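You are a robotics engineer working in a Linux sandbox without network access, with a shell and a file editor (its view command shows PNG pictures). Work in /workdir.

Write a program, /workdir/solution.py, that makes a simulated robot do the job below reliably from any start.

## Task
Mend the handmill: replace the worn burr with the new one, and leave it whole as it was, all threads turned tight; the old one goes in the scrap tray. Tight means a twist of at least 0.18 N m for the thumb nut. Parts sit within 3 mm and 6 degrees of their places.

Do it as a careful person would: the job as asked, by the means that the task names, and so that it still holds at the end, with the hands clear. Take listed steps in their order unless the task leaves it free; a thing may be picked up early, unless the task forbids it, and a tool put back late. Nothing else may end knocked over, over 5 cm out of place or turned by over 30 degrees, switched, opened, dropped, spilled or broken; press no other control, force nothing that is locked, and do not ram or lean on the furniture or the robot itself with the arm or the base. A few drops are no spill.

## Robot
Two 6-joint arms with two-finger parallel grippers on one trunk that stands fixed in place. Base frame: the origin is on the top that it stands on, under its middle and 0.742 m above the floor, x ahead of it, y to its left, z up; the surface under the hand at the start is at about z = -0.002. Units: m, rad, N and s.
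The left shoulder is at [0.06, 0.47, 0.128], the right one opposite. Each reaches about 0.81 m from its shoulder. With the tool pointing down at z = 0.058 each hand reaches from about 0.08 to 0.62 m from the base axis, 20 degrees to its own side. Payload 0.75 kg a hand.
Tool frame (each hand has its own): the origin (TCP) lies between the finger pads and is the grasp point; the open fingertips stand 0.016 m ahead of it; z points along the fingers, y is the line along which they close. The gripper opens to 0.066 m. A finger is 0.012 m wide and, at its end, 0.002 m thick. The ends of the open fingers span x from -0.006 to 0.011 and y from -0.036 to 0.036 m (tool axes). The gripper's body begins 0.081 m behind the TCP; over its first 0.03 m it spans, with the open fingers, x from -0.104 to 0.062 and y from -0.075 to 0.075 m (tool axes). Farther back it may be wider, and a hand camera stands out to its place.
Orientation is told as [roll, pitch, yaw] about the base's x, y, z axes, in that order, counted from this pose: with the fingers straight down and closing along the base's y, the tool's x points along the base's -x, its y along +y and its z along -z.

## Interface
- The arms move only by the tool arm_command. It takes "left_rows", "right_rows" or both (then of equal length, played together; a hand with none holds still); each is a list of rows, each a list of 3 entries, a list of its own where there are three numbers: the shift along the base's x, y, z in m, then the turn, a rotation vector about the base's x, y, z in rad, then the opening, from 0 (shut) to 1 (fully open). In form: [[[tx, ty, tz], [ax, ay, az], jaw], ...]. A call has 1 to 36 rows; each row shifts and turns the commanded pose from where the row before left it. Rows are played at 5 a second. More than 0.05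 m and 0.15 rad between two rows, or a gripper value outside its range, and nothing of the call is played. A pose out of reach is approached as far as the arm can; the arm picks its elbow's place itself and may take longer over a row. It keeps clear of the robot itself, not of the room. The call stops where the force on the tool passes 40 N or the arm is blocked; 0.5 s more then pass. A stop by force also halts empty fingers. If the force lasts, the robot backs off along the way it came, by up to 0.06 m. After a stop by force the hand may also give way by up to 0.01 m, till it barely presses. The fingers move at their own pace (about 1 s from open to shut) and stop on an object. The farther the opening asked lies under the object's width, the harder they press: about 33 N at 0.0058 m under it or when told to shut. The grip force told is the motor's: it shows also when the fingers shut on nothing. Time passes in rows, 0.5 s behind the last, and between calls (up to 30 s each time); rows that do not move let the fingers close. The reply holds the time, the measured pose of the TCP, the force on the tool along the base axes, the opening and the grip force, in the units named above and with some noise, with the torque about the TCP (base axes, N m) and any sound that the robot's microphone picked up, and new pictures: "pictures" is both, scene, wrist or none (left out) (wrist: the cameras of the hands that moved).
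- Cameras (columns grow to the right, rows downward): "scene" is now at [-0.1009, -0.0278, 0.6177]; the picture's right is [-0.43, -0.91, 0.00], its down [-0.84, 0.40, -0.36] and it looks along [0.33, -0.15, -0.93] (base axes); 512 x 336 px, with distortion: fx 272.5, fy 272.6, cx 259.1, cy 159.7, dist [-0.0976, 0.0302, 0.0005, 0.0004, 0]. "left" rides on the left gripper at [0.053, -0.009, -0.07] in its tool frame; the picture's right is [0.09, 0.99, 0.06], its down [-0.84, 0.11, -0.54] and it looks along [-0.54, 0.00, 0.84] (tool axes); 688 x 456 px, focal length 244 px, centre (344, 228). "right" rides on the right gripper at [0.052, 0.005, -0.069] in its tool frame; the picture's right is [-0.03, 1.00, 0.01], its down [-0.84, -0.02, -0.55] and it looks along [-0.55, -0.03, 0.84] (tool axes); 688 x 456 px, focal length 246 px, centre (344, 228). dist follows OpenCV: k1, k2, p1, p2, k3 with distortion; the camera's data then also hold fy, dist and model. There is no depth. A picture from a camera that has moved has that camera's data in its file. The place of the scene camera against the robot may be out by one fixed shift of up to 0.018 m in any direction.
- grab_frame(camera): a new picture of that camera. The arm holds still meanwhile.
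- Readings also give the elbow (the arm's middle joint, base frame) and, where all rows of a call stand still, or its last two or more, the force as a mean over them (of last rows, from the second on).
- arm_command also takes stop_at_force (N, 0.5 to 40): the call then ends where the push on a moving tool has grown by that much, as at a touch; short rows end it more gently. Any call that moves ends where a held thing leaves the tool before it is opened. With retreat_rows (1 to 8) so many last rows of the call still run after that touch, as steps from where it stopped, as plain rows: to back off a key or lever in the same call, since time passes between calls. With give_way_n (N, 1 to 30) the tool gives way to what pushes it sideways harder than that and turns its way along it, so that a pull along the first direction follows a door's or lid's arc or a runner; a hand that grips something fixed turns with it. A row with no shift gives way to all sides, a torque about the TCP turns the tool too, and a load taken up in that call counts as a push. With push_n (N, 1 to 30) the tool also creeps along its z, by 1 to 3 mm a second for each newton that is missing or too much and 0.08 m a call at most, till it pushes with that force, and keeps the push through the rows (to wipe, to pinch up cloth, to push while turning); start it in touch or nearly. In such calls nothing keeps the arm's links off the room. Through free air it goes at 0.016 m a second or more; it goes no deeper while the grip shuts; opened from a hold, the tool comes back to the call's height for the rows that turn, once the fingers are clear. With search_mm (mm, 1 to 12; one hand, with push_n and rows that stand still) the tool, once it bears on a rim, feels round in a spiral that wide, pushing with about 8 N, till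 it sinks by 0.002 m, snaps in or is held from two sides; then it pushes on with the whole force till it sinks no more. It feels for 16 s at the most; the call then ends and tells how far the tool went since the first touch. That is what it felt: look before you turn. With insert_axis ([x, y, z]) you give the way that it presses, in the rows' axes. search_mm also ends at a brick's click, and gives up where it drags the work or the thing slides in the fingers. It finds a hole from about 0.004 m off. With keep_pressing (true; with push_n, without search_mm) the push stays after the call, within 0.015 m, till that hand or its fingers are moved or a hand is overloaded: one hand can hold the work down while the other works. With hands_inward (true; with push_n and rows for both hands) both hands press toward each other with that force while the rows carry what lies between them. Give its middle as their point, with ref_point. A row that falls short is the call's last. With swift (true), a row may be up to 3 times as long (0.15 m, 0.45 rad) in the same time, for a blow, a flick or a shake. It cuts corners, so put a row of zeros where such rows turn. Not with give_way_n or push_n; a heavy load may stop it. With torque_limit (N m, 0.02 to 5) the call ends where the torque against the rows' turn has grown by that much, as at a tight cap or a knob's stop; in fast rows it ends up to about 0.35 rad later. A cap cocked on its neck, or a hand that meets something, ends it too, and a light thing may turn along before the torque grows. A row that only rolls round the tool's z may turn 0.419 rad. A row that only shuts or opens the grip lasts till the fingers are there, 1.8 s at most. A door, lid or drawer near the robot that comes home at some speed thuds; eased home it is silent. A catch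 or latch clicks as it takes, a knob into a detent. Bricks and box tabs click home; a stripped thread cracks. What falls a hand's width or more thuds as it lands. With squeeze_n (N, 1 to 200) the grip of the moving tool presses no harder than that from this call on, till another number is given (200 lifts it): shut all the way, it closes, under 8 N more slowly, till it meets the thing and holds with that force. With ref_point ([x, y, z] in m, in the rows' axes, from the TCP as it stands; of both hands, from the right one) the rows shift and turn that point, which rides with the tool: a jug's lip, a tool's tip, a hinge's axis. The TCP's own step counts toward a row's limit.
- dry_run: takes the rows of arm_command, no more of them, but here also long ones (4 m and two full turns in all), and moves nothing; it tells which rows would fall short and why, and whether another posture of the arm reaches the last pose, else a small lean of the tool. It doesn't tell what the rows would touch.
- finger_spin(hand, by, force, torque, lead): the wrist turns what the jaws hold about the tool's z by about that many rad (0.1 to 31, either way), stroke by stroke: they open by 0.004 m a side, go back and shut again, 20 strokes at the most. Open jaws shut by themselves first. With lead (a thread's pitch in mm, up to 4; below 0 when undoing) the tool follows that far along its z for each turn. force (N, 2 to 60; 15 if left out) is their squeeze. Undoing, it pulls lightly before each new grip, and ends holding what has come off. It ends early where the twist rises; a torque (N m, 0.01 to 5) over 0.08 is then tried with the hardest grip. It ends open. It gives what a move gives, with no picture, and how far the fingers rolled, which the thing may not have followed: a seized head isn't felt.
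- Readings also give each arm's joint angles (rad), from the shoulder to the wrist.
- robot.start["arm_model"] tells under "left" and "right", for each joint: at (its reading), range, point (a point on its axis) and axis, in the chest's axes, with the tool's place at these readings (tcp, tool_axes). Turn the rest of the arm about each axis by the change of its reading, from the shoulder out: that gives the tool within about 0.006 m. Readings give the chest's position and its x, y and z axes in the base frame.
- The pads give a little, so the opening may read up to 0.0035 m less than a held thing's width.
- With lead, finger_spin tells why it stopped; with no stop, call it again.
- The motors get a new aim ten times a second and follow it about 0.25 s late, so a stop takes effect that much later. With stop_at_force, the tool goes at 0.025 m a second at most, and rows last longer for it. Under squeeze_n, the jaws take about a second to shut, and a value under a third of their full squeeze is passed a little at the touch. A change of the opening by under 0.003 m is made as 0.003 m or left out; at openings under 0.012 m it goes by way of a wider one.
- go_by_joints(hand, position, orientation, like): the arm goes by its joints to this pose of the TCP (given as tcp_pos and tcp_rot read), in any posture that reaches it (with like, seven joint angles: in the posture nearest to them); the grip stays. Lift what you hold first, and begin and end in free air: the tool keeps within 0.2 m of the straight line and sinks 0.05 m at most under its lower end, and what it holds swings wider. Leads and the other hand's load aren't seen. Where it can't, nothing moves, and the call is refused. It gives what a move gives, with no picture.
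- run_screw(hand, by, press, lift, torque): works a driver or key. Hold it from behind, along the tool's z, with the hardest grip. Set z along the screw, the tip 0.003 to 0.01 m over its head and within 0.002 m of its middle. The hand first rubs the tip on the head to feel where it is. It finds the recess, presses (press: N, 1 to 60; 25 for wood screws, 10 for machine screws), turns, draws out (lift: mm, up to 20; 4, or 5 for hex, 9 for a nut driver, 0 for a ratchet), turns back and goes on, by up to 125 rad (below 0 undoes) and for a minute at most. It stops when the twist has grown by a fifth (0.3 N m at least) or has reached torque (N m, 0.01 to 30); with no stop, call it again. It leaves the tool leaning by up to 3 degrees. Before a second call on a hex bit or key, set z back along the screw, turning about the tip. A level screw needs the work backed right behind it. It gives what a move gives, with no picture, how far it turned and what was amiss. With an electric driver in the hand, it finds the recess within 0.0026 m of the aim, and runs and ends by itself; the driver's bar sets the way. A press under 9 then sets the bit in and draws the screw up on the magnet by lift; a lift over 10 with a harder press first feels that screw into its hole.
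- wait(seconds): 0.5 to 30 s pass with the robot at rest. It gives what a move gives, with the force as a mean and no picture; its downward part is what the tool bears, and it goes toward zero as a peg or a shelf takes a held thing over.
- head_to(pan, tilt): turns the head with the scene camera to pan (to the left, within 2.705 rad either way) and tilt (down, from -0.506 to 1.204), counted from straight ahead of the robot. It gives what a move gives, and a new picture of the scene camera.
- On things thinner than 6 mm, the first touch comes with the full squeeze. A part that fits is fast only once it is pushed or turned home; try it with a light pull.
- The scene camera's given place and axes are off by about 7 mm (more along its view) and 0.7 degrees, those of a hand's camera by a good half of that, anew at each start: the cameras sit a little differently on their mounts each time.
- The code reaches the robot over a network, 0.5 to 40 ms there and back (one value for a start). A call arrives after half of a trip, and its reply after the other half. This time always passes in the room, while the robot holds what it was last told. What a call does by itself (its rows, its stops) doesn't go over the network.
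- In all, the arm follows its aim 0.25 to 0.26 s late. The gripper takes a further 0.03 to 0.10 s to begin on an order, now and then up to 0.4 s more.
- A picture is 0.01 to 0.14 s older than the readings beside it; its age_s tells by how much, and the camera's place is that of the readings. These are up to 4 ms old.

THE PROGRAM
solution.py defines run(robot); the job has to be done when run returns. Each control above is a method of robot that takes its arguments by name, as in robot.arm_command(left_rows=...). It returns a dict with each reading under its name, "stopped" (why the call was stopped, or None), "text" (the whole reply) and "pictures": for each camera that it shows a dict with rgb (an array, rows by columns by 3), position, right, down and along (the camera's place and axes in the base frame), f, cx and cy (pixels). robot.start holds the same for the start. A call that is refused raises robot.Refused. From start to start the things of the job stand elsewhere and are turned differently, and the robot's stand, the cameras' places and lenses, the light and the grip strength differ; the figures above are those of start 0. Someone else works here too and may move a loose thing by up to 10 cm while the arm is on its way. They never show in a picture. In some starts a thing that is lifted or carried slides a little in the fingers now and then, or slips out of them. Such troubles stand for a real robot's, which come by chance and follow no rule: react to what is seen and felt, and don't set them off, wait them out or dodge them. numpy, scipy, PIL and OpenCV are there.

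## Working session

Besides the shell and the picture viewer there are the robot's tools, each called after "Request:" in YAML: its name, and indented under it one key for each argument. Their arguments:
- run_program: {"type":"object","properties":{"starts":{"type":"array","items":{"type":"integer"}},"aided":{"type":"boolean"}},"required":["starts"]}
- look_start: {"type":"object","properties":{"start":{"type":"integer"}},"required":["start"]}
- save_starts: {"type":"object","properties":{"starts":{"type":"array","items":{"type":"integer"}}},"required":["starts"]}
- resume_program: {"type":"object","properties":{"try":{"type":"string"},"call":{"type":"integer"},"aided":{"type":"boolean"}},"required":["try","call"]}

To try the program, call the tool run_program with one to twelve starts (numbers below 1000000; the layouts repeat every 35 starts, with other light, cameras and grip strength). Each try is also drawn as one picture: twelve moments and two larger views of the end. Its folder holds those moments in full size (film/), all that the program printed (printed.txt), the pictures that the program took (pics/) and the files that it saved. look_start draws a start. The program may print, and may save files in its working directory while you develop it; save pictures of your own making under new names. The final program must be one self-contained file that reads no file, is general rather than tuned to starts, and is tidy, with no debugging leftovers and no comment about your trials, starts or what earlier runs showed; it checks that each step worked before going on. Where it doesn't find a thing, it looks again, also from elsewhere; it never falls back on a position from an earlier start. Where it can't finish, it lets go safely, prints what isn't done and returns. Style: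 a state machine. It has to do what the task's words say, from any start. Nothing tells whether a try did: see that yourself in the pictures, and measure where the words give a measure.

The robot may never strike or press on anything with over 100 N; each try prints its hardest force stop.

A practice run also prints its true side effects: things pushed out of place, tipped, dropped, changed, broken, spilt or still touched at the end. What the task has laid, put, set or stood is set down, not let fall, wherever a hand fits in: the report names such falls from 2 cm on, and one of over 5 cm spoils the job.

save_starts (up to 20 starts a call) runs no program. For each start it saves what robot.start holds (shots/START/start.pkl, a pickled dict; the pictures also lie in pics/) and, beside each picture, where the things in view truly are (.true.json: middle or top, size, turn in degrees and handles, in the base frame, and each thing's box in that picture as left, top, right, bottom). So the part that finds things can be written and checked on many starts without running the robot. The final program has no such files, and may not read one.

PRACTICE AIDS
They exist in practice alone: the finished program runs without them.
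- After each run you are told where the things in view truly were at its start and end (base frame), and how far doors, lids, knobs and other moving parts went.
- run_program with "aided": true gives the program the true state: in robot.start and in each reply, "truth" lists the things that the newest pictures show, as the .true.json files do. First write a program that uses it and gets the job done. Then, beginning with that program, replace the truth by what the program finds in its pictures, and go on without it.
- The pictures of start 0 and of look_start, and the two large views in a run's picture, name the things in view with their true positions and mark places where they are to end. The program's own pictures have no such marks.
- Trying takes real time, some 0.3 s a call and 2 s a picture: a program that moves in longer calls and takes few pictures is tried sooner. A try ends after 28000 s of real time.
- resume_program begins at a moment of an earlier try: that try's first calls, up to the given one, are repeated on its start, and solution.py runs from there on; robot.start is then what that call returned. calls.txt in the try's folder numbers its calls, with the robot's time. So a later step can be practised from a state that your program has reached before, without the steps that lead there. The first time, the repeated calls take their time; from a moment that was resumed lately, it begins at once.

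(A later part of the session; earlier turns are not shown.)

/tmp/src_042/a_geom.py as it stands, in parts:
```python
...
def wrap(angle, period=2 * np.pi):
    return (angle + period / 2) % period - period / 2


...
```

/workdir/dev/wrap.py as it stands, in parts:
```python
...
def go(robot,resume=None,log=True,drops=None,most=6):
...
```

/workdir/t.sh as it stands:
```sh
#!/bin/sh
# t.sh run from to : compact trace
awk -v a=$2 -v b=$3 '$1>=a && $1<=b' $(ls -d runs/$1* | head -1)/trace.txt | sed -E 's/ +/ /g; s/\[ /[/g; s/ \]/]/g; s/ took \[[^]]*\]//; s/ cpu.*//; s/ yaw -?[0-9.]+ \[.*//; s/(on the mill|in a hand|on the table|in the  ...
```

```bash
cd /workdir; cat src/b_parts.py; cat dev/wrap.py; cat dev/t_plan.py; cat /tmp/m3.py
```

```text
# ---------------------------------------------------------------------------- the mill

SPINDLE_TOP, HOPPER_TOP = 183.0, 84.2
MILL_BASE = placed(
    Board(oblong(75.1, 68.2, 0), oblong(75.1, 68.2, 8.3)),
    Block(square(53.6, 8.3), square(53.6, 62.0)),
    Board(square(58.8, 61.2), square(58.8, 63.6)),
    Turned((46.5, 63.6), (46.5, 67.2), (44.5, 69.5), (30.1, 69.5), (30.1, 73.3), (27, 76.5), (0, 76.5),
           faint=(2, 5)),
    Block(square(7.3, 76.5), square(7.3, 81.3)),
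    Block(square(7.3, 81.3), square(6.1, 85.0)),
    Turned((3.8, 85.0), (3.8, 182.0), (2.8, SPINDLE_TOP), (0, SPINDLE_TOP), faint=(0, 1)))
BURR = placed(
    Turned((0, 0), (27.1, 0), (27.1, 12.4), (9, 12.4), faint=(3,)),
    Hole(square(8.1, 0), square(8.1, 12.4)))
RUNNER = placed(
    Turned((0, 0), (27.2, 0), (27.2, 8.0), (11.7, 13.0), (11.7, 72.5), (0, 72.5)),
    Block(square(6.8, 72.5), square(6.8, 82.2)),
    Block(square(6.8, 82.2), square(5.4, 84.1)),
    Turned((4.6, 84.1)))
HOPPER = placed(
    Turned((30.7, 0), (34.9, 0), (34.9, 34.6), (22.8, 44.3), (22.8, 52.9), (45.4, 69.7), (45.4, HOPPER_TOP),
           (42.4, HOPPER_TOP), (42.4, 71.8), (19.2, 54.1), (0, 44.0)))
CRANK = (placed(Turned((0, 0), (14.5, 0), (14.5, 12.5), (8, 12.5), (8, 0), faint=(3, 4)),
                Hole(square(7.1, 0), square(7.1, 12.5)))
         + placed(Board(oblong(41, 6.7, 0), oblong(41, 6.7, 4.7)), x=50.5)
         + placed(Turned((5.7, 4.7), (5.7, 11.2), (10.5, 16.8), (11.9, 32.2), (10.8, 41.1), (0, 44.5),
                         faint=(1, 3)), x=82.9))
NUT = placed(Turned((0, 0), (4.1, 0), (9.5, 0), (9.5, 5.3), (14.5, 5.3), (14.5, 14.3), (13.7, 15.5), (4.1, 15.5),
                    (0, 15.5)))

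ON_MILL, SLACK, IN_HAND, ON_TABLE = "on the mill", "slack on its thread", "in a hand", "on the table"
IN_TRAY, LODGED, LOST = "in the scrap tray", "lodged beside the spindle", "not found"


@dataclass
class Hold:
    """A way to grip a part, from several sides round an upright line through it. Lengths are in mm."""
    width: float              # what lies between the pads
    tips: tuple               # where the middle of the fingertips goes, from the foot of the line
    tilts: list               # how far the fingers may point forward from the line, rad
    sides: tuple = circle(24)
    x: float = 0.0            # where the line is
    beyond: float = 0.0       # how much farther the tips go, the way the fingers point
    play: float = 17.0        # how much wider the fingers are opened

    @property
    def opening(self):
        return min(self.width + self.play, 66) * MM


@dataclass(eq=False)
class Part:
    """A loose part of the mill. Lengths are in the mm of its pieces."""
    name: str
    home: str                 # the side of the hand that takes it off the mill and puts it back
    pieces: list
    bulk: tuple               # upright columns that it fills: x, radius and top
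    ways: int                 # how many ways round it fits
    seat: float               # height of its foot on the mill
    gates: tuple              # heights of its foot where it has to slip over something
    rests: tuple              # the turns about its x at which it can come to rest, rad
    holds: tuple              # the usual way to grip it, then others for when it has strayed
    nooks: tuple = ()         # where on the mill it can lodge: radius and height of its middle, most slant
    landmark: bool = False    # it still sits exactly as the maker put it
    missed: tuple = ()        # the places where it has been dropped or looked for in vain
    tipped: float = 0.0       # the one of its rests in which it was seen last
    hold: Hold = None         # the one of its holds that is in use
    side: str = "right"       # the side of the hand that works on it now
    place: str = ON_MILL
    pose: np.ndarray = field(default_factory=frame)    # against its seat, the tool or the room

    def __post_init__(self):
        self.hold = self.holds[0]

    @property
    def astray(self):
        """It has to be set down anew before its usual hold will do."""
        return self.hold is not self.holds[0]


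def make_parts():
    burr = dict(pieces=BURR, bulk=((0, 27, 12.4),), ways=4, seat=76.5, gates=(SPINDLE_TOP, 85), rests=(0, np.pi / 2),
                nooks=((33, 82, 0.3), (43, 78, 0.3), (53, 73, 0.3)),
                holds=(Hold(54.2, (3.5, 0, 5.8), [0.68]), Hold(54.2, (0, 0, 6.2), span(2.4, 0.2), beyond=5)))
    return (Part("thumb nut", "left", NUT, bulk=((0, 14.4, 15.5),), ways=12,
                 seat=174.1, gates=(SPINDLE_TOP,), rests=(0, np.pi / 2, np.pi), nooks=((23, 143, 3),),
                 holds=(Hold(28.8, (-1.5, 0, 4.5), [0.0]),
                        Hold(28.8, (0, 0, 9.6), span(3.12, 0.12), circle(12), beyond=5.5, play=11))),
            Part("crank", "left", CRANK, bulk=((0, 14.5, 12.5), (40, 14.5, 5), (83, 12, 44.5)), ways=1,
                 seat=161.7, gates=(SPINDLE_TOP, 173), rests=(0, 1.4, -1.4),
                 holds=(Hold(13.4, (0, 0, -2), [0.2], circle(2), x=27),
                        Hold(23.4, (0, 0, 27), span(1.5, 0.15), circle(12), x=82.9, beyond=8),
                        Hold(29.0, (0, 0, 6.2), span(0.9, 0.15), circle(2), beyond=6))),
            Part("hopper", "left", HOPPER, bulk=((0, 45.4, HOPPER_TOP),), ways=12,
                 seat=69.5, gates=(SPINDLE_TOP, 98, 78), rests=(0, 1.42, np.pi), landmark=True,
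                 holds=(Hold(3.0, (0, 44, 74), [0.35], circle(24)[1::2]),
                        Hold(4.0, (0, 44, 80), span(0.9, 0.15), beyond=7),
                        Hold(4.2, (0, 32.8, 6), [2.3, 2.45, -2.3, -2.45], beyond=10))),
            Part("runner", "right", RUNNER, bulk=((0, 27, 13), (0, 12, 84.1)), ways=4,
                 seat=88.9, gates=(SPINDLE_TOP, 97), rests=(0, 1.82), landmark=True,
                 holds=(Hold(23.0, (4, 0, 44), [0.5]), Hold(23.0, (0, 0, 42), span(1.8, 0.15), beyond=9))),
            Part("worn burr", "right", landmark=True, **burr),
            Part("new burr", "right", place=LOST, **burr))


class Trouble(Exception):
    """A step did not work out."""


class Slipped(Trouble):
    """The part is no longer in the fingers."""


class Hindered(Trouble):
    """An arm cannot get where it is to go."""


"""dev wrapper: logs calls, prints traces, saves checkpoints"""
import sys; sys.path.insert(0,'/workdir/dev'); sys.path.insert(0,'/workdir')
import mend, pickle, time, os, shutil, copy
from mend import *
from base import Log, truth, extra
np.set_printoptions(precision=1,suppress=True,linewidth=190)
TN={'thumb nut':'thumb','crank':'crank','hopper':'brass','runner':'runner','worn burr':'worn','new burr':'new'}
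class G: drops=None; way=0; n=0; pic=None; f=None; job=None; views=None; first=None
def say(*a): print(G.n,*a,file=G.f,flush=True)
def sp(p): return f"{p[:3,3]*1e3} r{np.degrees(Rotation.from_matrix(p[:3,:3]).as_euler('xyz'))}"
def patch(cls,name):
    def deco(fn):
        old=getattr(cls,name); setattr(cls,name,lambda s,*a,**k: fn(old,s,*a,**k))
    return deco
@patch(Link,'call')
def _(old,s,name,**k):
    G.n+=1; drop=None
    if name=='arm_command' and G.job and G.drops and G.job.goal:
        arm=G.job.arm; key=arm.side+'_rows'; tag=(G.job.part.name,G.job.goal==ON_MILL)
        if not arm.load: G.way=0
        elif tag in G.drops and key in k:
            aim=arm.aim; left=2
            for i,row in enumerate(k[key]):
                G.way+=norm(row[0]); aim=moved(aim,np.r_[row[1],row[0]])
                if G.way>G.drops[tag]:
                    row[2]=min(1.,(arm.gap()+.012)/.066); drop=key; left-=1
                    if not left: k[key]=k[key][:i+1]; break
            if drop: say('   DROP',tag,G.drops.pop(tag)); print('(test drop)',tag)
    r=old(s,name,**k)
    if drop:
        G.n+=1; d=offset(arm.reading(),aim); r=dict(old(s,name,**{drop:[[d[3:].tolist(),d[:3].tolist(),row[2]]]})); r['stopped']='the held thing left the tool'
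    if r.get('pictures'): G.pic=r
    x=[l for l in extra(r) if 'stops so far' not in l] if name=='arm_command' else 0
    if x: say('   !',x)
    return r
def keep(view,body,fit,tag):
    if G.views and fit.pose is not None: pickle.dump((G.n,tag,fit.quality,view.project(apply(fit.pose,view.outline(body,fit.pose)[0]))),G.views); G.views.flush()
@patch(View,'fit')
def _(old,s,body,*a,**k):
    G.fit=old(s,body,*a,**k); G.body=body; return G.fit
def anchor(b):
    t=G.first; return b.calibration.mill[:3,3]-[*t['centre'][:2],t['foot_top_z'][0]-69.5*b.unit] if t else None
@patch(Bench,'sight_mill')
def _(old,s,arm,view,near):
    p=inverse(s.calibration.mill)@arm.pose(); vp=view.pose; ok=old(s,arm,view,near); q=inverse(s.calibration.mill)@arm.pose()
    v2=copy.copy(view); v2.pose=vp; keep(v2,G.body,G.fit,'mill')
    raw=inverse(G.fit.pose)@vp@inverse(arm.camera) if G.fit.pose is not None else p
    say(f'   mill {arm.side[0]} q{G.fit.quality:.2f} raw',offset(raw,p)*1e3,'took',offset(q,p)*1e3,f'unit {s.unit*1e3:.3f} yaw {np.degrees(heading(s.calibration.mill)):.1f}',s.calibration.mill[:3,3]*1e3); return ok
@patch(Bench,'measure')
def _(old,s,part,view,*a,**k):
    p=s.pose(part); ok=old(s,part,view,*a,**k); q=s.pose(part); keep(view,G.body,G.fit,part.name); t=truth(G.pic,TN[part.name]); e=''
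    if t and G.first: e=f"ERR {(apply(q,np.array([40*(part.name=='crank'),0,part.bulk[-1][2]/2])*s.unit)-anchor(s)-t['centre'])*1e3} yaw {np.degrees(wrap(heading(q)-np.radians(t['yaw']),6.283/part.ways)):.0f} tilt {np.degrees(lean(q)):.0f}/{t['tilt']}"
    say(f'   {part.name} {part.place} q{G.fit.quality:.2f} d',offset(q,p)*1e3,sp(part.pose),e); return ok
@patch(Bench,'candidates')
def _(old,s,part,view,*a):
    r=old(s,part,view,*a); say('   cand',part.name,[(round(float(f.quality),2),f.pose[:3,3]*1e3,round(np.degrees(lean(f.pose)))) for f in r[:2]],(t:=truth(G.pic,TN[part.name])) and (t['centre'],t['tilt']))
    for f in r[:1]: keep(view,s.body(part),f,'cand')
    return r
@patch(Bench,'find_lodged')
def _(old,s,part,views):
    f=old(s,part,views)
    if f.pose is not None: say('   lodged',round(float(f.quality),2),s.middle(part,f.pose)*1e3,round(np.degrees(lean(f.pose))),(t:=truth(G.pic,TN[part.name])) and (t['centre'],t['tilt']))
    return f
@patch(Job,'see_load')
def _(old,s):
    g=s.grip
    try: old(s)
    finally: say('   slide',s.part.name,offset(s.part.pose@g@shift(*FINGERTIPS),shift(*FINGERTIPS))*1e3)
@patch(TableMap,'tray')
def _(old,s,*a):
    r=old(s,*a); say('   tray',r is not None and sp(r)); return r
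@patch(Bench,'turned_over')
def _(old,s,*a): r=old(s,*a); say('   turned over',r is not None,round(G.fit.quality,2)); return r
@patch(Pilot,'face_table')
def _(old,s,x,y): say('   face',s.arm.side,round(x,3),round(y,3)); old(s,x,y)
@patch(Arm,'shut')
def _(old,s): old(s); say('   shut',s.gap(),s.tells('grasp_force'))
@patch(Arm,'settle')
def _(old,s,goal,*a,**k):
    n=G.n; old(s,goal,*a,**k); say('   settle',G.n-n,offset(s.pose(),goal)*1e3)
@patch(Arm,'glide')
def _(old,s,goal,*a,**k):
    old(s,goal,*a,**k)
    if k.get('learn') is False: say('   push',offset(s.pose(),goal)*1e3,'F',s.tells('ft_force'),f'h {G.job.height():.1f}')
@patch(Arm,'screw')
def _(old,s,*a,**k):
    r=old(s,*a,**k); say(f'   screw {r} q6 {s.joints()[5]:.3f} twist {s.twist():.2f} gap {s.gap()}',(inverse(s.pose())@G.job.bench.on_spindle(183))[:3,3]*1e3,s.tells('ft_force')); return r
STATES='survey choose seek approach take unscrew lift park scrap mount align start_thread screw_down tighten slacken release check inspect recover give_up finish'.split()
def state(name):
    old=getattr(Job,name)
    def new(s):
        say(name.upper(),s.part.name,f'clock {s.bench.link.readings["clock"]} cpu {time.process_time():.0f} wall {time.time()-G.t0:.0f}')
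        link=s.bench.link; r,rd=link.robot,link.readings; link.robot=None; link.readings={k:v for k,v in rd.items() if k!='pictures'}
        pickle.dump((G.n,name,s,G.first),G.ck); G.ck.flush(); link.robot,link.readings=r,rd
        return old(s)
    setattr(Job,name,new)
for n in STATES:
    if hasattr(Job,n): state(n)
def checkpoints(run):
    import glob; f=open(sorted(glob.glob('/workdir/runs/'+run.rstrip('/')+'*'))[0]+'/ck.pkl','rb')
    while True:
        try: yield pickle.load(f)
        except EOFError: return
def go(robot,resume=None,log=True,drops=None,most=6):
    G.drops=drops
    G.f=open('trace.txt','w'); G.ck=open('ck.pkl','wb'); G.views=open('views.pkl','wb'); G.t0=time.time()
    if log: robot=Log(robot)
    if resume:
        n,name,job,G.first=[c for c in checkpoints(resume[0]) if c[0]==resume[1]][-1]; G.job=job
        job.bench.link.robot=robot; job.bench.link.readings={**job.bench.link.readings,**robot.start}; first=getattr(job,resume[2] if len(resume)>2 else name)
        for p,q in zip(job.bench.parts,make_parts()):
            p.hold=next((g for g,h in zip(q.holds,p.holds) if h is p.hold),p.hold)
            for k,v in vars(q).items():
                if k not in('landmark','place','pose','side','tipped','missed','hold'): setattr(p,k,v)
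        for pl in job.pilots.values(): pl.shunned=getattr(pl,'shunned',[])
        for p in job.bench.parts:
            if getattr(p,'fell',0) and not p.missed: p.missed=(np.zeros(3),)
        keepsurvey=Job.survey
        def once(s): Job.survey=keepsurvey; return first
        Job.survey=once
    else:
        G.first=truth(robot.start,'brass'); G.job=job=Job(robot)
    job.run(); say('END',f'cpu {time.process_time():.0f} wall {time.time()-G.t0:.0f}')
"""kinematic dry run of the planner on all layouts"""
import sys,pickle,time,os; sys.path.insert(0,'/workdir/dev'); sys.path.insert(0,'/workdir')
from mend import *; from dims import D; from crop import tile
np.set_printoptions(precision=2,suppress=True,linewidth=190)
class Fake:
    class Refused(Exception): pass
    def __init__(s,st): s.start=st; s.r=dict(st); s.ch={h:Chain(st,h) for h in('left','right')}; s.rows=0
    def head_to(s,**k): return s.r
    def arm_command(s,**k):
        for h in s.ch:
            for d,w,j in k.get(h+'_rows',[]):
                assert norm(d)<.05 and norm(w)<.15,(d,w); s.rows+=1
                T=moved(frame(Rotation.from_euler('xyz',s.r[h+'_tcp_rot']).as_matrix()@DOWN,s.r[h+'_tcp_pos']),np.r_[w,d]); q=np.array(s.r[h+'_joint angles']); q[Chain.JOINTS]=s.ch[h].solve(T,q[Chain.JOINTS])
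                s.r.update({h+'_tcp_pos':T[:3,3],h+'_tcp_rot':Rotation.from_matrix(T[:3,:3]@DOWN).as_euler('xyz'),h+'_joint angles':q,h+'_finger_gap':max(j*.066,.02),'stopped':None,'text':''})
        return s.r
M=pickle.load(open('/tmp/m.pkl','rb')); ims=[]
for s in eval(sys.argv[1]):
    st=pickle.load(open(f'/workdir/shots/{s}/start.pkl','rb')); job=Job(Fake(st)); b=job.bench; T=D[s]; z=T['leaflet']['foot_top_z'][0]; t=time.time()
    b.calibration.start_at(shift(*T['brass hopper']['centre'][:2],z)@turn(z=np.radians(T['brass hopper']['yaw']))); b.calibration.unit=(T['brass hopper']['foot_top_z'][1]-z)/153.7
    v=b.scene(); b.map_table(v,M[s]); b.note(b.new,ON_TABLE,shift(*T['new burr']['centre'][:2],z)@turn(z=np.radians(T['new burr']['yaw']))); o=[]; what='survey'
    try:
        for side in('left','right'):
            job.take_turn(); pilot=job.pilots[side]
            for what in (0, 0.3, 0.25), (0.6, 0.25, 0.21), (-0.6, 0.25, 0.21), (0, 0.7, 0.2), (0, 0.05, 0.2): pilot.face_mill(*what)
        what='overview'; pilot.face_table(*b.new.pose[:2,3])
        for part,goal in job.moves:
            job.part,job.goal=part,goal; what=part.name,goal; job.take_turn(part.home); job.choose_grip(); pilot=job.pilot; arm=pilot.arm; o.append('ASTRAY'*part.astray); arm.open(part.hold.opening)
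            if part is b.new:
                m=TableMap(v,z); im=cv2.resize(v.colours(m.points)[...,::-1].astype(np.uint8),None,fx=1,fy=1)
                for x,y,r,top in b.columns(): cv2.circle(im,(int((y+.52)/.004),int((x+.08)/.004)),int(r/.004),(255,0,0) if top<.1 else (0,0,255))
                cv2.imwrite(f'/tmp/plan{s}.png',im[::-1,::-1])
            if part is b.nut and goal!=ON_MILL: job.grip,a=job.stroke(True); o.append(f'stroke {a:.1f}')
            pilot.travel(job.at_grip(job.hover())); arm.settle(job.at_grip()); s0=(arm.joints()[3:]*10).astype(int); job.hold()
            arm.glide(shift(z=(203-job.height())*b.unit if job.over_spindle() else .04)@arm.pose())
            if goal==ON_TABLE: v.blockers=b.solids(); P=pilot.plan_parking(part,TableMap(v,z))
            elif goal==IN_TRAY: pilot.face_table(*b.tray[:2,3]); P=pilot.easiest([shift(*b.tray[:2,3],z+.004)@w@inverse(part.pose) for w in circle(24)])@part.pose
            else: P=b.on_spindle(part.seat)@pilot.seating(part,inverse(part.pose),b.columns())[1]
            pilot.travel(shift(z=.03 if goal!=ON_MILL else (203-part.seat)*b.unit)@P@inverse(part.pose)); arm.settle(P@inverse(part.pose)); s1=(arm.joints()[3:]*10).astype(int)
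            o.append(f'{part.name[:3]} {np.degrees(heading(inverse(b.calibration.mill)@P)):.0f}'*(goal==ON_MILL and part in(b.hopper,b.runner))); b.note(part,goal,P); arm.open(part.hold.opening); arm.glide(shift(z=job.hover())@arm.pose())
    except Trouble as e: o.append(f'FAIL {what} {e}')
    print(s,*filter(None,o),f'rows {job.bench.link.robot.rows} t{time.time()-t:.0f}',flush=True)
import sys; sys.path.insert(0,'/workdir/dev')
from off import *
np.set_printoptions(precision=3,suppress=True,linewidth=200)
for n in (244,249,256):
    job,b,v=at('042_start125',n); job.part,job.goal=job.moves[0]; p=job.pilots['right']
    for h in b.new.holds:
        pl=p.plan_grip(b.new,h); print(n,len(p.shunned),pl.strain,pl.grip is not None and p.arm.posture(b.pose(b.new)@pl.grip))
```

```bash
cd /workdir; sh build.sh; cat > solution.py <<'E'
import sys; sys.path.insert(0,'/workdir/dev')
import wrap
def run(robot): wrap.go(robot,resume=('042_start125',244))
E
cd dev; export OMP_NUM_THREADS=1; ls /tmp/m.pkl; (python3 t_plan.py 'range(0,35,2)' > /tmp/tp0.txt 2>&1 &) ; (python3 t_plan.py 'range(1,35,2)' > /tmp/tp1.txt 2>&1 &); cat ../src/d_arm.py
```

```text
/tmp/m.pkl
# ---------------------------------------------------------------------------- the arms

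class Link:
    """The robot, and its newest readings."""

    def __init__(self, robot):
        self.robot, self.readings = robot, robot.start

    def call(self, control, **arguments):
        try:
            reply = getattr(self.robot, control)(**arguments)
        except self.robot.Refused as refusal:
            raise Trouble(f"the robot refused {control}: {refusal}") from refusal
        if "left_tcp_pos" in reply:
            self.readings = reply
        return reply

    def picture(self, camera):
        return self.call("grab_frame", camera=camera)["pictures"][camera]


class Chain:
    """The six joints of an arm."""

    JOINTS = [0, 1, 3, 4, 5, 6]

    def __init__(self, start, side):
        model = start["arm_model"][side]
        chest = frame(squared_up(start["chest axes"]), start["chest position"])
        self.at, self.limits, points, axes = (np.array(model[key], float)[self.JOINTS]
                                              for key in ("at", "range", "point", "axis"))
        self.points = apply(chest, points)
        self.axes = axes / norm(axes, axis=1, keepdims=True) @ chest[:3, :3].T
        self.tool = chest @ frame(squared_up(model["tool_axes"]), model["tcp"])
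        self.limits += [0.07, -0.07]
        self.limits[2, 0], self.limits[3], self.limits[4, 0] = 0.45, (-1.6, 1.6), 0.25

    def forward(self, q):
        """The tool's pose, and how it turns and shifts with each joint."""
        pose, axes, points = np.eye(4), [], []
        for axis, point, angle in zip(self.axes, self.points, q - self.at):
            axes.append(pose[:3, :3] @ axis)
            points.append(apply(pose, point))
            swing = cv2.Rodrigues(axis * angle)[0]
            pose = pose @ frame(swing, point - swing @ point)
        pose = pose @ self.tool
        return pose, np.hstack([axes, np.cross(axes, pose[:3, 3] - points)]).T

    def bearing(self, point):
        return np.arctan2(point[1] - self.points[0, 1], point[0] - self.points[0, 0])

    def solve(self, pose, near=None):
        """Joint angles that give the pose, whatever their limits, or None."""
        if near is None:
            bearing = self.bearing(apply(pose, [0, 0, -0.2]))
            roll, sense = wrap(bearing - np.arctan2(-pose[0, 1], pose[1, 1])), self.axes[0, 2]
            near = [sense * bearing, 0.2, 1.6, 0, 1.2, sense * roll]
        q = np.array(near, float)
        for _ in range(25):
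            reached, slopes = self.forward(q)
            miss = offset(pose, reached)
            if norm(miss) < 2e-5:
                return q
            step = np.linalg.solve(slopes.T @ slopes + 1e-6 * np.eye(6), slopes.T @ miss)
            q += step / max(1, 2 * abs(step).max())
        return None

    def slack(self, q):
        return np.minimum(q - self.limits[:, 0], self.limits[:, 1] - q).min()

    def allows(self, q, slack=0.0):
        return q is not None and self.slack(q) > slack

    def error_modes(self, q):
        """Ways in which the tool may lie off its reading: stand, joint zeros and sag."""
        pose, slopes = self.forward(q)
        lever = pose[:3, 3] - self.points[1]
        return np.hstack([0.005 * np.hstack([np.eye(3), np.cross(np.eye(3), lever)]).T,
                          0.003 * np.eye(6)[:, 3:], 0.03 * slopes, 0.03 * slopes[:, 1:5] * slopes[5, 1:5]])


Stance = namedtuple("Stance", "side load q modes")
Sighting = namedtuple("Sighting", "stance reading mount eye noise")


class Calibration:
    """The mill's pose and size and the errors of the arms' readings, learnt together from
    every sighting of the mill by Gaussian process regression."""

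    MILL_SPREAD = np.array([0.03, 0.03, 0.03, 0.15, 0.05])
    LOCAL_SPREAD = np.array([0.003] * 3 + [0.0007] * 3)

    def __init__(self):
        self.start_at(frame())

    def start_at(self, mill):
        self.mill, self.unit = mill, MM
        self.sightings, self.weights, self.change = [], [], np.zeros(5)

    def likeness(self, a, b):
        if a.side != b.side:
            return np.zeros((6, 6))
        near = np.exp(-2 * norm(a.q - b.q) ** 2) * (1 if a.load is b.load else 0.3)
        return a.modes @ b.modes.T + np.diag(near * self.LOCAL_SPREAD ** 2)

    def error(self, stance):
        return sum((self.likeness(stance, seen.stance) @ weight
                    for seen, weight in zip(self.sightings, self.weights)), np.zeros(6))

    def add(self, arm, eye, weight):
        """Takes in that the arm's camera was found at a pose in the mill's frame."""
        noise = np.linalg.inv(weight / 2 + np.eye(6)) + np.diag([0.001 ** 2] * 3 + [0.0002 ** 2] * 3)
        self.sightings = self.sightings[:40] + self.sightings[40:][-40:]
        self.sightings.append(Sighting(arm.stance(arm.joints()), arm.reading(), arm.camera,
                                       frame(eye[:3, :3], eye[:3, 3] / self.unit), noise))
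        joint = np.block([[self.likeness(a.stance, b.stance) + (a is b) * a.noise
                           for b in self.sightings] for a in self.sightings])
        for _ in range(2):
            errors, levers = map(np.concatenate, zip(*map(self.shown_error, self.sightings)))
            spread = levers * self.MILL_SPREAD
            weights = np.linalg.solve(joint + spread @ spread.T, errors - levers @ self.change)
            change = -self.MILL_SPREAD * (spread.T @ weights)
            x, y, z, yaw, growth = change - self.change
            self.mill, self.unit = moved(self.mill, np.array([0, 0, yaw, x, y, z])), self.unit * np.exp(growth)
            self.weights, self.change = weights.reshape(-1, 6), change

    def shown_error(self, seen):
        """The error of the reading that a sighting shows, and how it hangs on the mill's
        place, heading and size."""
        eye = self.mill @ frame(seen.eye[:3, :3], seen.eye[:3, 3] * self.unit)
        tool = eye @ inverse(seen.mount)
        return offset(tool, seen.reading), np.c_[
            np.eye(6)[:, 3:], np.r_[0, 0, 1, np.cross([0, 0, 1], (tool - self.mill)[:3, 3])],
            np.r_[0, 0, 0, (eye - self.mill)[:3, 3]]]


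class Arm:
    """One arm. Its joints are soft and stick, so each is aimed a little beyond its goal: by the
    friction's play in the way it has to go, and by a bias that is learnt from where it ends."""

    FULL_GAP = 0.066
    PLAY = np.array([0.004, 0.009, 0.004, 0.0015, 0.0015, 0.002])

    def __init__(self, link, side, calibration):
        self.link, self.side, self.calibration = link, side, calibration
        self.chain = Chain(link.robot.start, side)
        self.aim = self.reading()
        self.bias = np.array([0, -0.008, -0.01, 0, 0.004, 0])
        self.jaw = 1.0
        self.load = None
        self.camera = None
        self.place_camera(link.robot.start["pictures"][side])

    def tells(self, what):
        return np.array(self.link.readings[f"{self.side}_{what}"], float)

    def reading(self):
        return frame(Rotation.from_euler("xyz", self.tells("tcp_rot")).as_matrix() @ DOWN,
                     self.tells("tcp_pos"))

    def gap(self):
        return float(self.tells("finger_gap"))

    def twist(self):
        """The torque with which the tool turns what it holds about its z."""
        return -self.tells("moment") @ self.reading()[:3, 2]

    def borne(self):
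        """Whether the tool is pushed up by more than the joints' friction could feign."""
        return self.tells("ft_force")[2] > 12

    def joints(self):
        told = self.tells("joint angles")[Chain.JOINTS]
        fine = self.chain.solve(self.reading(), told)
        return told if fine is None else fine

    def stance(self, q):
        return Stance(self.side, self.load, q, self.chain.error_modes(q))

    def pose(self):
        """Where the tool truly is."""
        return moved(self.reading(), self.calibration.error(self.stance(self.joints())))

    def posture(self, pose, near=None):
        """Joint readings at which the tool truly is at the pose, or None."""
        q = self.chain.solve(pose) if near is None else near
        for _ in range(3):
            if q is not None:
                q = self.chain.solve(moved(pose, -self.calibration.error(self.stance(q))), q)
        return q if self.chain.allows(q) else None

    def place_camera(self, picture):
        """Finds the camera's pose on the tool from the open fingers in its picture."""
        view = View(picture, inverse(self.reading()) @ camera_pose(picture))
        aside = span(0.009, MM)
        poses = variations(frame(), view.pose, 0, 0, 0, aside, aside, span(0.01, 2 * MM))
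        fit = view.fit(Body(placed(FingerEdges(self.FULL_GAP))), frame(), view.pose,
                       [0.009] * 3 + [0.005] * 3, poses)
        if fit.quality > 0.6:
            self.camera = inverse(fit.pose) @ view.pose

    def send(self, poses, swing=0.148, **options):
        """Plays tool poses as rows that turn by swing at most. True if a stop that was asked for ended them."""
        aims = []
        for start, end in zip([self.aim] + poses, poses):
            whole = offset(end, start)
            count = int(max(norm(whole[:3]) / swing, norm(whole[3:]) / 0.04)) + 1
            aims += [moved(start, whole * (row + 1) / count) for row in range(count)]
        for first in range(0, len(aims), 36):
            batch = aims[first:first + 36]
            steps = [offset(end, start) for start, end in zip([self.aim] + batch, batch)]
            rows = [[step[3:].tolist(), step[:3].tolist(), float(self.jaw)] for step in steps]
            reply = self.link.call("arm_command", **{f"{self.side}_rows": rows}, **options)
            why = reply["stopped"] or ("out of reach" if "out of reach" in reply["text"] else "")
            self.aim = self.reading() if why else batch[-1]
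            if self.load and ("left the tool" in why or self.gap() < 0.1 * MM * self.load.hold.width):
                raise Slipped(f"the {self.load.name} slipped out of the fingers")
            if why and "asked" not in why:
                raise Hindered(f"the {self.side} arm was held up: {why}")
            if why:
                return True
        return False

    def drive(self, path, learn=True):
        """Leads the joints along a path."""
        ways = np.clip((path[-1] - self.joints()) / 0.0015, -1, 1)
        aims = np.array(path) + self.bias + self.PLAY * ways
        self.send([self.chain.forward(q)[0] for q in aims])
        if learn and not self.borne():
            miss = np.clip(path[-1] - self.joints(), -0.03, 0.03)
            self.bias = np.clip(self.bias + miss * np.clip(abs(miss) / 0.01, 0.3, 0.8), -0.07, 0.07)

    def glide(self, goal, step=0.006, learn=True):
        """Moves the tool in a straight line, by about step m a row."""
        start, q = self.reading(), self.joints()
        last = self.posture(goal, q)
        if last is None:
            raise Hindered(f"the {self.side} arm cannot reach there")
        whole = offset(self.chain.forward(last)[0], start)
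        count = int(max(norm(whole[3:]) / step, norm(whole[:3]) / 0.06)) + 2
        path = [self.chain.solve(moved(start, whole * share), q + share * (last - q))
                for share in np.arange(1, count + 1) / count]
        self.drive([q for q in path if q is not None], learn)

    def settle(self, goal, within=1.2 * MM, height=1.7 * MM):
        """Glides until the tool, or the foot of what it holds, is that near to its goal."""
        point = self.load.pose if self.load else frame()
        for _ in range(7):
            self.glide(goal)
            miss = offset(goal @ point, self.pose() @ point)
            if self.borne() or norm(miss[3:] / [within, within, height]) < 1 and norm(miss[:3]) < 0.015:
                return

    def touch_down(self, start, reach=0.06):
        """Lowers the tool in small steps from a pose until something holds it back, and eases off."""
        self.settle(start, height=2.5 * MM)
        for depth in np.arange(0.005, reach, 0.0025):
            self.glide(shift(z=-depth) @ start, 0.003, learn=False)
            if self.borne() or self.pose()[2, 3] > start[2, 3] - depth + 0.005:
                return self.glide(self.pose(), learn=False)
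        raise Trouble(f"the {self.side} hand feels nothing under it")

    def wiggle(self, goal):
        """Presses the load toward a goal of the tool, circling and twisting less and less."""
        foot, q = goal @ self.load.pose, self.joints()
        path = [self.posture(moved(foot, share * np.array([0, 0, 0.06 * np.sin(0.7 * row), 0.004 * np.cos(row),
                                                           0.004 * np.sin(row), 0])) @ inverse(self.load.pose), q)
                for row, share in enumerate(np.linspace(1, 0, 20))]
        self.drive([q for q in path if q is not None], learn=False)

    def open(self, gap=FULL_GAP):
        self.jaw, self.load = min(gap / self.FULL_GAP, 1.0), None
        self.send([self.aim] * 2)

    def shut(self):
        self.jaw = 0.0
        self.send([self.aim] * 2)

    def roll(self, angle):
        self.send([self.aim @ turn(z=angle / 2), self.aim @ turn(z=angle)], swing=0.405)

    def screw(self, axis, angle, rise=0.0, step=0.145, **options):
        """Turns the tool about the z of a pose, and rises along it."""
        axis = inverse(self.pose()) @ axis
        shares = np.linspace(0, 1, int(abs(angle) / step) + 2)[1:]
        return self.send([self.aim @ axis @ shift(z=rise * share) @ turn(z=angle * share) @ inverse(axis)
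                          for share in shares], **options)
```

Request:
resume_program:
  try: "042_start125"
  call: 244
  aided: true

```text
start 125: the program ran to its end; ended at 961 s after 286 calls; force stops 0; side effects: none; picture: runs/044_start125/film.png
truly, at the start (base frame, m): new burr middle [0.002, -0.337, 0.006], turned 106.0 degrees; runner with its shaft middle [0.136, 0.077, 0.134], turned -84.0 degrees; brass hopper middle [0.136, 0.077, 0.114], turned -84.0 degrees; crank middle [0.14, 0.036, 0.189], turned -84.0 degrees; thumb nut middle [0.136, 0.077, 0.187], turned -84.0 degrees; scrap tray top [0.243, -0.244, 0.003], turned -74.0 degrees; leaflet middle [0.365, 0.438, 0.131], turned -84.0 degrees; scrap tray middle [0.243, -0.244, 0.01], turned -74.0 degrees; sealed herb jar middle [0.506, -0.127, 0.071], turned -46.0 degrees; sealed herb jar middle [0.55, -0.254, 0.071], turned -79.0 degrees; sealed herb jar middle [0.565, -0.405, 0.071], turned -79.0 degrees
truly, at the end (base frame, m): runner with its shaft middle [0.136, 0.077, 0.134], turned -84.0 degrees; brass hopper middle [0.136, 0.076, 0.114], turned -85.0 degrees; crank middle [0.14, 0.036, 0.189], turned -85.0 degrees; thumb nut middle [0.136, 0.077, 0.187], turned -177.0 degrees; worn burr middle [0.242, -0.244, 0.01], turned 0.0 degrees; scrap tray top [0.243, -0.244, 0.003], turned -74.0 degrees; leaflet middle [0.365, 0.438, 0.131], turned -84.0 degrees; scrap tray middle [0.243, -0.244, 0.01], turned -74.0 degrees; sealed herb jar middle [0.565, -0.405, 0.071], turned -79.0 degrees
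Trouble: the right arm was held up: out of reach.
Trouble: the right arm was held up: out of reach.
The thumb nut took a twist of 0.32 N m.
The handmill is mended.
```

```bash
cd /workdir; ./t.sh 044_start125 0 70 | cut -c1-200; sleep 200; cat /tmp/tp0.txt /tmp/tp1.txt | sort -n
```

```text
0 APPROACH new burr clock 480.8
3 ! ["right hand out of reach, approached as far as the arm can: row 6 (row 6: the arm would meet the robot's body; short by 0.005 m and 0.0 rad)"]
3 RECOVER new burr clock 490.9
5 push [-2.6 2.8 -10.5 1.8 0.1 -5.1] F [1.5 -2.3 -0.8] h 0.2
5 APPROACH new burr clock 493.5
11 ! ["right hand out of reach, approached as far as the arm can: row 5 (row 5: the arm would meet the robot's body; short by 0.004 m and 0.0 rad)"]
11 RECOVER new burr clock 513.6
13 push [-15.1 5.2 11.3 -2.2 -2.5 -1.9] F [-1. -3.2 -1.2] h 0.2
13 APPROACH new burr clock 516.2
18 new burr q0.89 d [1. 4.5 -1.2 -0.8 1.6 0.7] [3.9 -338.4 -0.2] r[-0. -0.2 15.7] ERR [0.7 -1.3 0.4] yaw -0 tilt 0/0
18 TAKE new burr clock 529.2
19 settle 1 [2.1 2.6 -6.8 -0.3 0.2 0.3]
21 new burr q0.89 d [2.3 0.7 -0.3 0. -0. -0.3] [3.9 -338.4 -0.5] r[0.1 -0.2 15.7] ERR [0.7 -1.3 0.1] yaw -0 tilt 0/0
22 settle 1 [-3.4 -2.5 -4.5 -0.3 0.4 0.6]
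23 shut 0.055 29.7
23 LIFT new burr clock 534.9
24 push [5. -2.6 -0.7 0.9 -1.7 -1.8] F [0. -0.5 -4.5] h 37.5
25 settle 1 [5. -2.6 -0.7 0.8 -1.5 -2.1]
26 new burr q0.86 d [-4.6 -4.9 11.5 0.3 -0.5 -0.] [-0.9 -0.1 17.7] r[-146.5 -7.5 -78.1] ERR [1. -1.3 1.] yaw 0 tilt 1/0
26 slide new burr [15. 2.2 -9.1 0.1 -0.1 0.7]
26 PARK new burr clock 537.9
31 new burr q0.88 d [7.1 4.6 3.1 -0.1 0.1 0.2] [-0.9 -0.1 17.5] r[-146.1 -7.2 -78.1] ERR [1.1 -0.5 -0.1] yaw 1 tilt 1/1
31 slide new burr [21.5 -4. -8.5 0.1 -0.1 0.5]
35 settle 4 [0.9 1.3 -1.1 0.5 0.5 0.]
36 push [-0.3 -2.5 2.9 0.1 -1.3 -0.1] F [-0.5 1.2 0.3] h 4.8
37 push [0.3 -0.5 1.9 -0.2 -1.2 0.3] F [0.9 -2.4 -1.4] h 2.7
38 push [-1.3 -0.1 0.8 -0.1 -1.2 0.5] F [0.4 -2.6 1.1] h 0.4
39 push [4.2 -1.6 -3.2 -0.1 -0.8 2.8] F [-1.5 -4.2 7.3] h 0.3
40 push [6.6 -2.3 -6.5 -0.1 -0.7 5.2] F [-2.6 -4.9 11.3] h 0.2
41 push [0. -0. -0. 0. -0. 0.1] F [-0.9 1.8 -0.9] h 0.3
41 RELEASE new burr clock 558.2
42 push [0. 0. 0. 0. 0. 0.] F [-0.3 1.2 -1.5] h 0.3
44 push [1.6 -6.8 -0.1 1. -2. -0.3] F [0.1 -0.8 -3.6] h 0.3
44 SEEK new burr clock 561.9
44 face right 0.088 -0.169
46 cand new burr [(0.78, array([87.8, -168.7, -0.7]), 0)] ([0.086, -0.168, 0.006], 0)
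46 APPROACH new burr clock 567.0
50 new burr q0.76 d [-15.5 -5.1 -1.4 -0.3 -0.1 -0.9] [87.5 -168.8 -1.6] r[-0.5 0.3 59.4] ERR [0.4 -0.7 -0.9] yaw 0 tilt 1/0
50 TAKE new burr clock 576.4
52 settle 2 [-2. -3.1 -0.4 -0. -0.7 -1.2]
54 new burr q0.71 d [0.7 -2. -6.4 -0.2 -0.1 -0.1] [87.3 -168.9 -1.6] r[-0.6 0.2 59.] ERR [0.1 -0.8 -1.] yaw 0 tilt 1/0
55 settle 1 [3.6 2.7 -0.7 -0.1 0.2 0.3]
56 shut 0.055 29.4
56 LIFT new burr clock 582.8
57 push [-6.3 -5.8 -6.2 0.8 -3.3 -3.3] F [-0.1 -0.4 -5.8] h 35.0
58 settle 1 [-4. -3.3 -6.9 0.4 -3.3 -2.8]
59 new burr q0.68 d [-0.2 -0.2 6.1 0. 0. 0.] [10.3 -0.2 17.9] r[-142.6 -9.4 101.1] ERR [0.7 -0.7 -0.7] yaw -0 tilt 1/0
59 slide new burr [2.9 -10.2 -12.9 0.2 -0.1 0.1]
59 MOUNT new burr clock 585.8
65 settle 2 [-4.4 0.4 -3.9 0.7 0.4 -2.1]
66 mill r q0.75 raw [-1.6 2.5 5.9 -0.3 -0.1 -0.9] unit 1.034
66 new burr q0.66 d [-0.5 0. -0.1 0. -0.1 -0.] [10.4 -0.2 17.9] r[-142.6 -9.4 101.1] ERR [-0.4 -0.5 -1.3] yaw -0 tilt 0/1
66 slide new burr [2.8 -9.8 -12.6 0.3 -0.1 0.]
70 settle 4 [-4.2 -0.1 2. 0.4 -0.1 -1.3]
0 stroke 5.6 run 0 hop 0 rows 1830 t17
1 stroke 4.3 run 0 hop 0 rows 1812 t16
2 stroke 3.6 run 0 hop 0 rows 1622 t16
3 stroke 5.6 run -0 hop -0 rows 1779 t17
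4 stroke 5.6 run 0 hop 0 rows 1748 t16
5 stroke 5.6 run 0 hop 0 rows 1752 t17
6 stroke 5.6 run -0 hop -0 rows 1784 t18
7 stroke 5.6 run 0 hop 0 rows 1786 t22
8 stroke 5.6 run -0 hop -0 rows 1948 t17
9 stroke 5.6 run 0 hop 0 rows 1798 t17
10 stroke 5.6 run -0 hop -0 rows 1901 t18
11 stroke 5.6 run 0 hop 0 rows 1765 t20
12 stroke 5.6 run 0 hop 0 rows 1872 t22
13 stroke 5.6 run -0 hop -0 rows 1775 t19
14 stroke 5.6 run 0 hop 0 rows 1844 t21
15 stroke 5.6 run -0 hop -0 rows 1864 t20
16 stroke 5.6 run -0 hop -0 rows 1733 t21
17 stroke 5.6 run -0 hop -0 rows 1831 t17
18 stroke 5.6 run -0 hop -0 rows 1822 t20
19 stroke 3.8 run 0 hop 0 rows 1723 t16
20 stroke 5.6 run -0 hop -0 rows 1817 t18
21 stroke 5.6 run -0 hop -0 rows 1710 t17
22 stroke 5.6 run -0 hop -0 rows 1944 t19
23 stroke 5.6 run 0 hop 0 rows 1784 t20
24 stroke 5.6 run 0 hop 0 rows 1844 t16
25 stroke 5.6 run 0 hop 0 rows 1680 t15
26 stroke 5.6 run -0 hop -0 rows 1800 t18
27 stroke 5.6 run -0 hop -0 rows 1838 t16
28 stroke 3.7 run 0 hop 0 rows 1858 t19
29 stroke 5.6 run -0 hop -0 rows 1846 t27
30 stroke 5.6 run 0 hop 0 rows 1774 t22
31 stroke 5.6 run 0 hop 0 rows 1772 t16
32 stroke 5.6 run -0 hop -0 rows 1784 t20
33 stroke 5.6 run 0 hop 0 rows 1836 t15
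34 stroke 5.6 run 0 hop 0 rows 1755 t15
```

View /workdir/runs/044_start125/film.png

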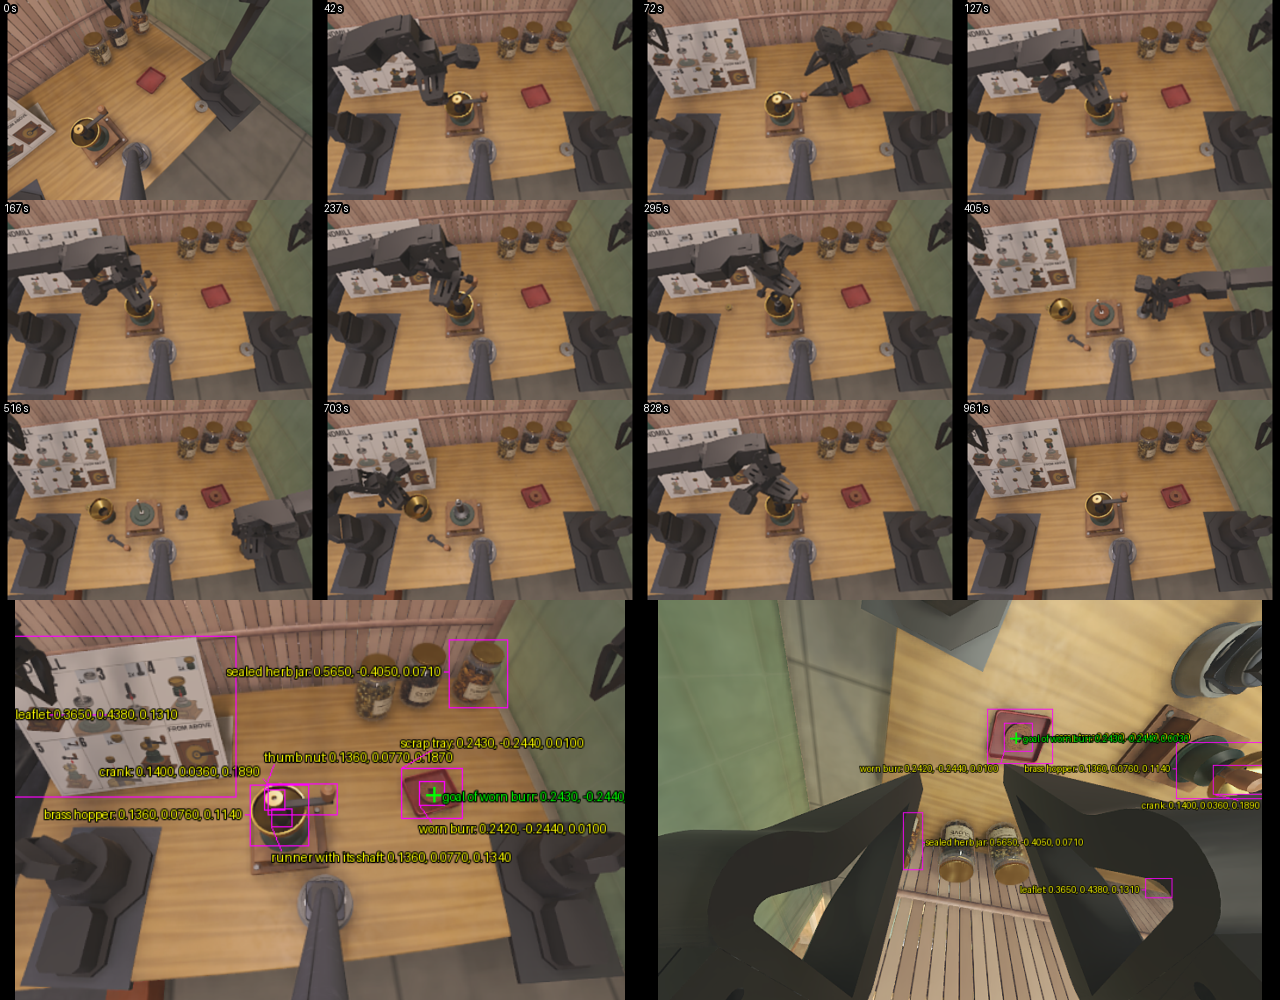

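```bash
cd /workdir; cp mend.py /tmp/mend_044.py; cp dev/sol_dev.py solution.py; cat solution.py
```

```text
import sys; sys.path.insert(0,'/workdir/dev')
import wrap
def run(robot): wrap.go(robot)
```

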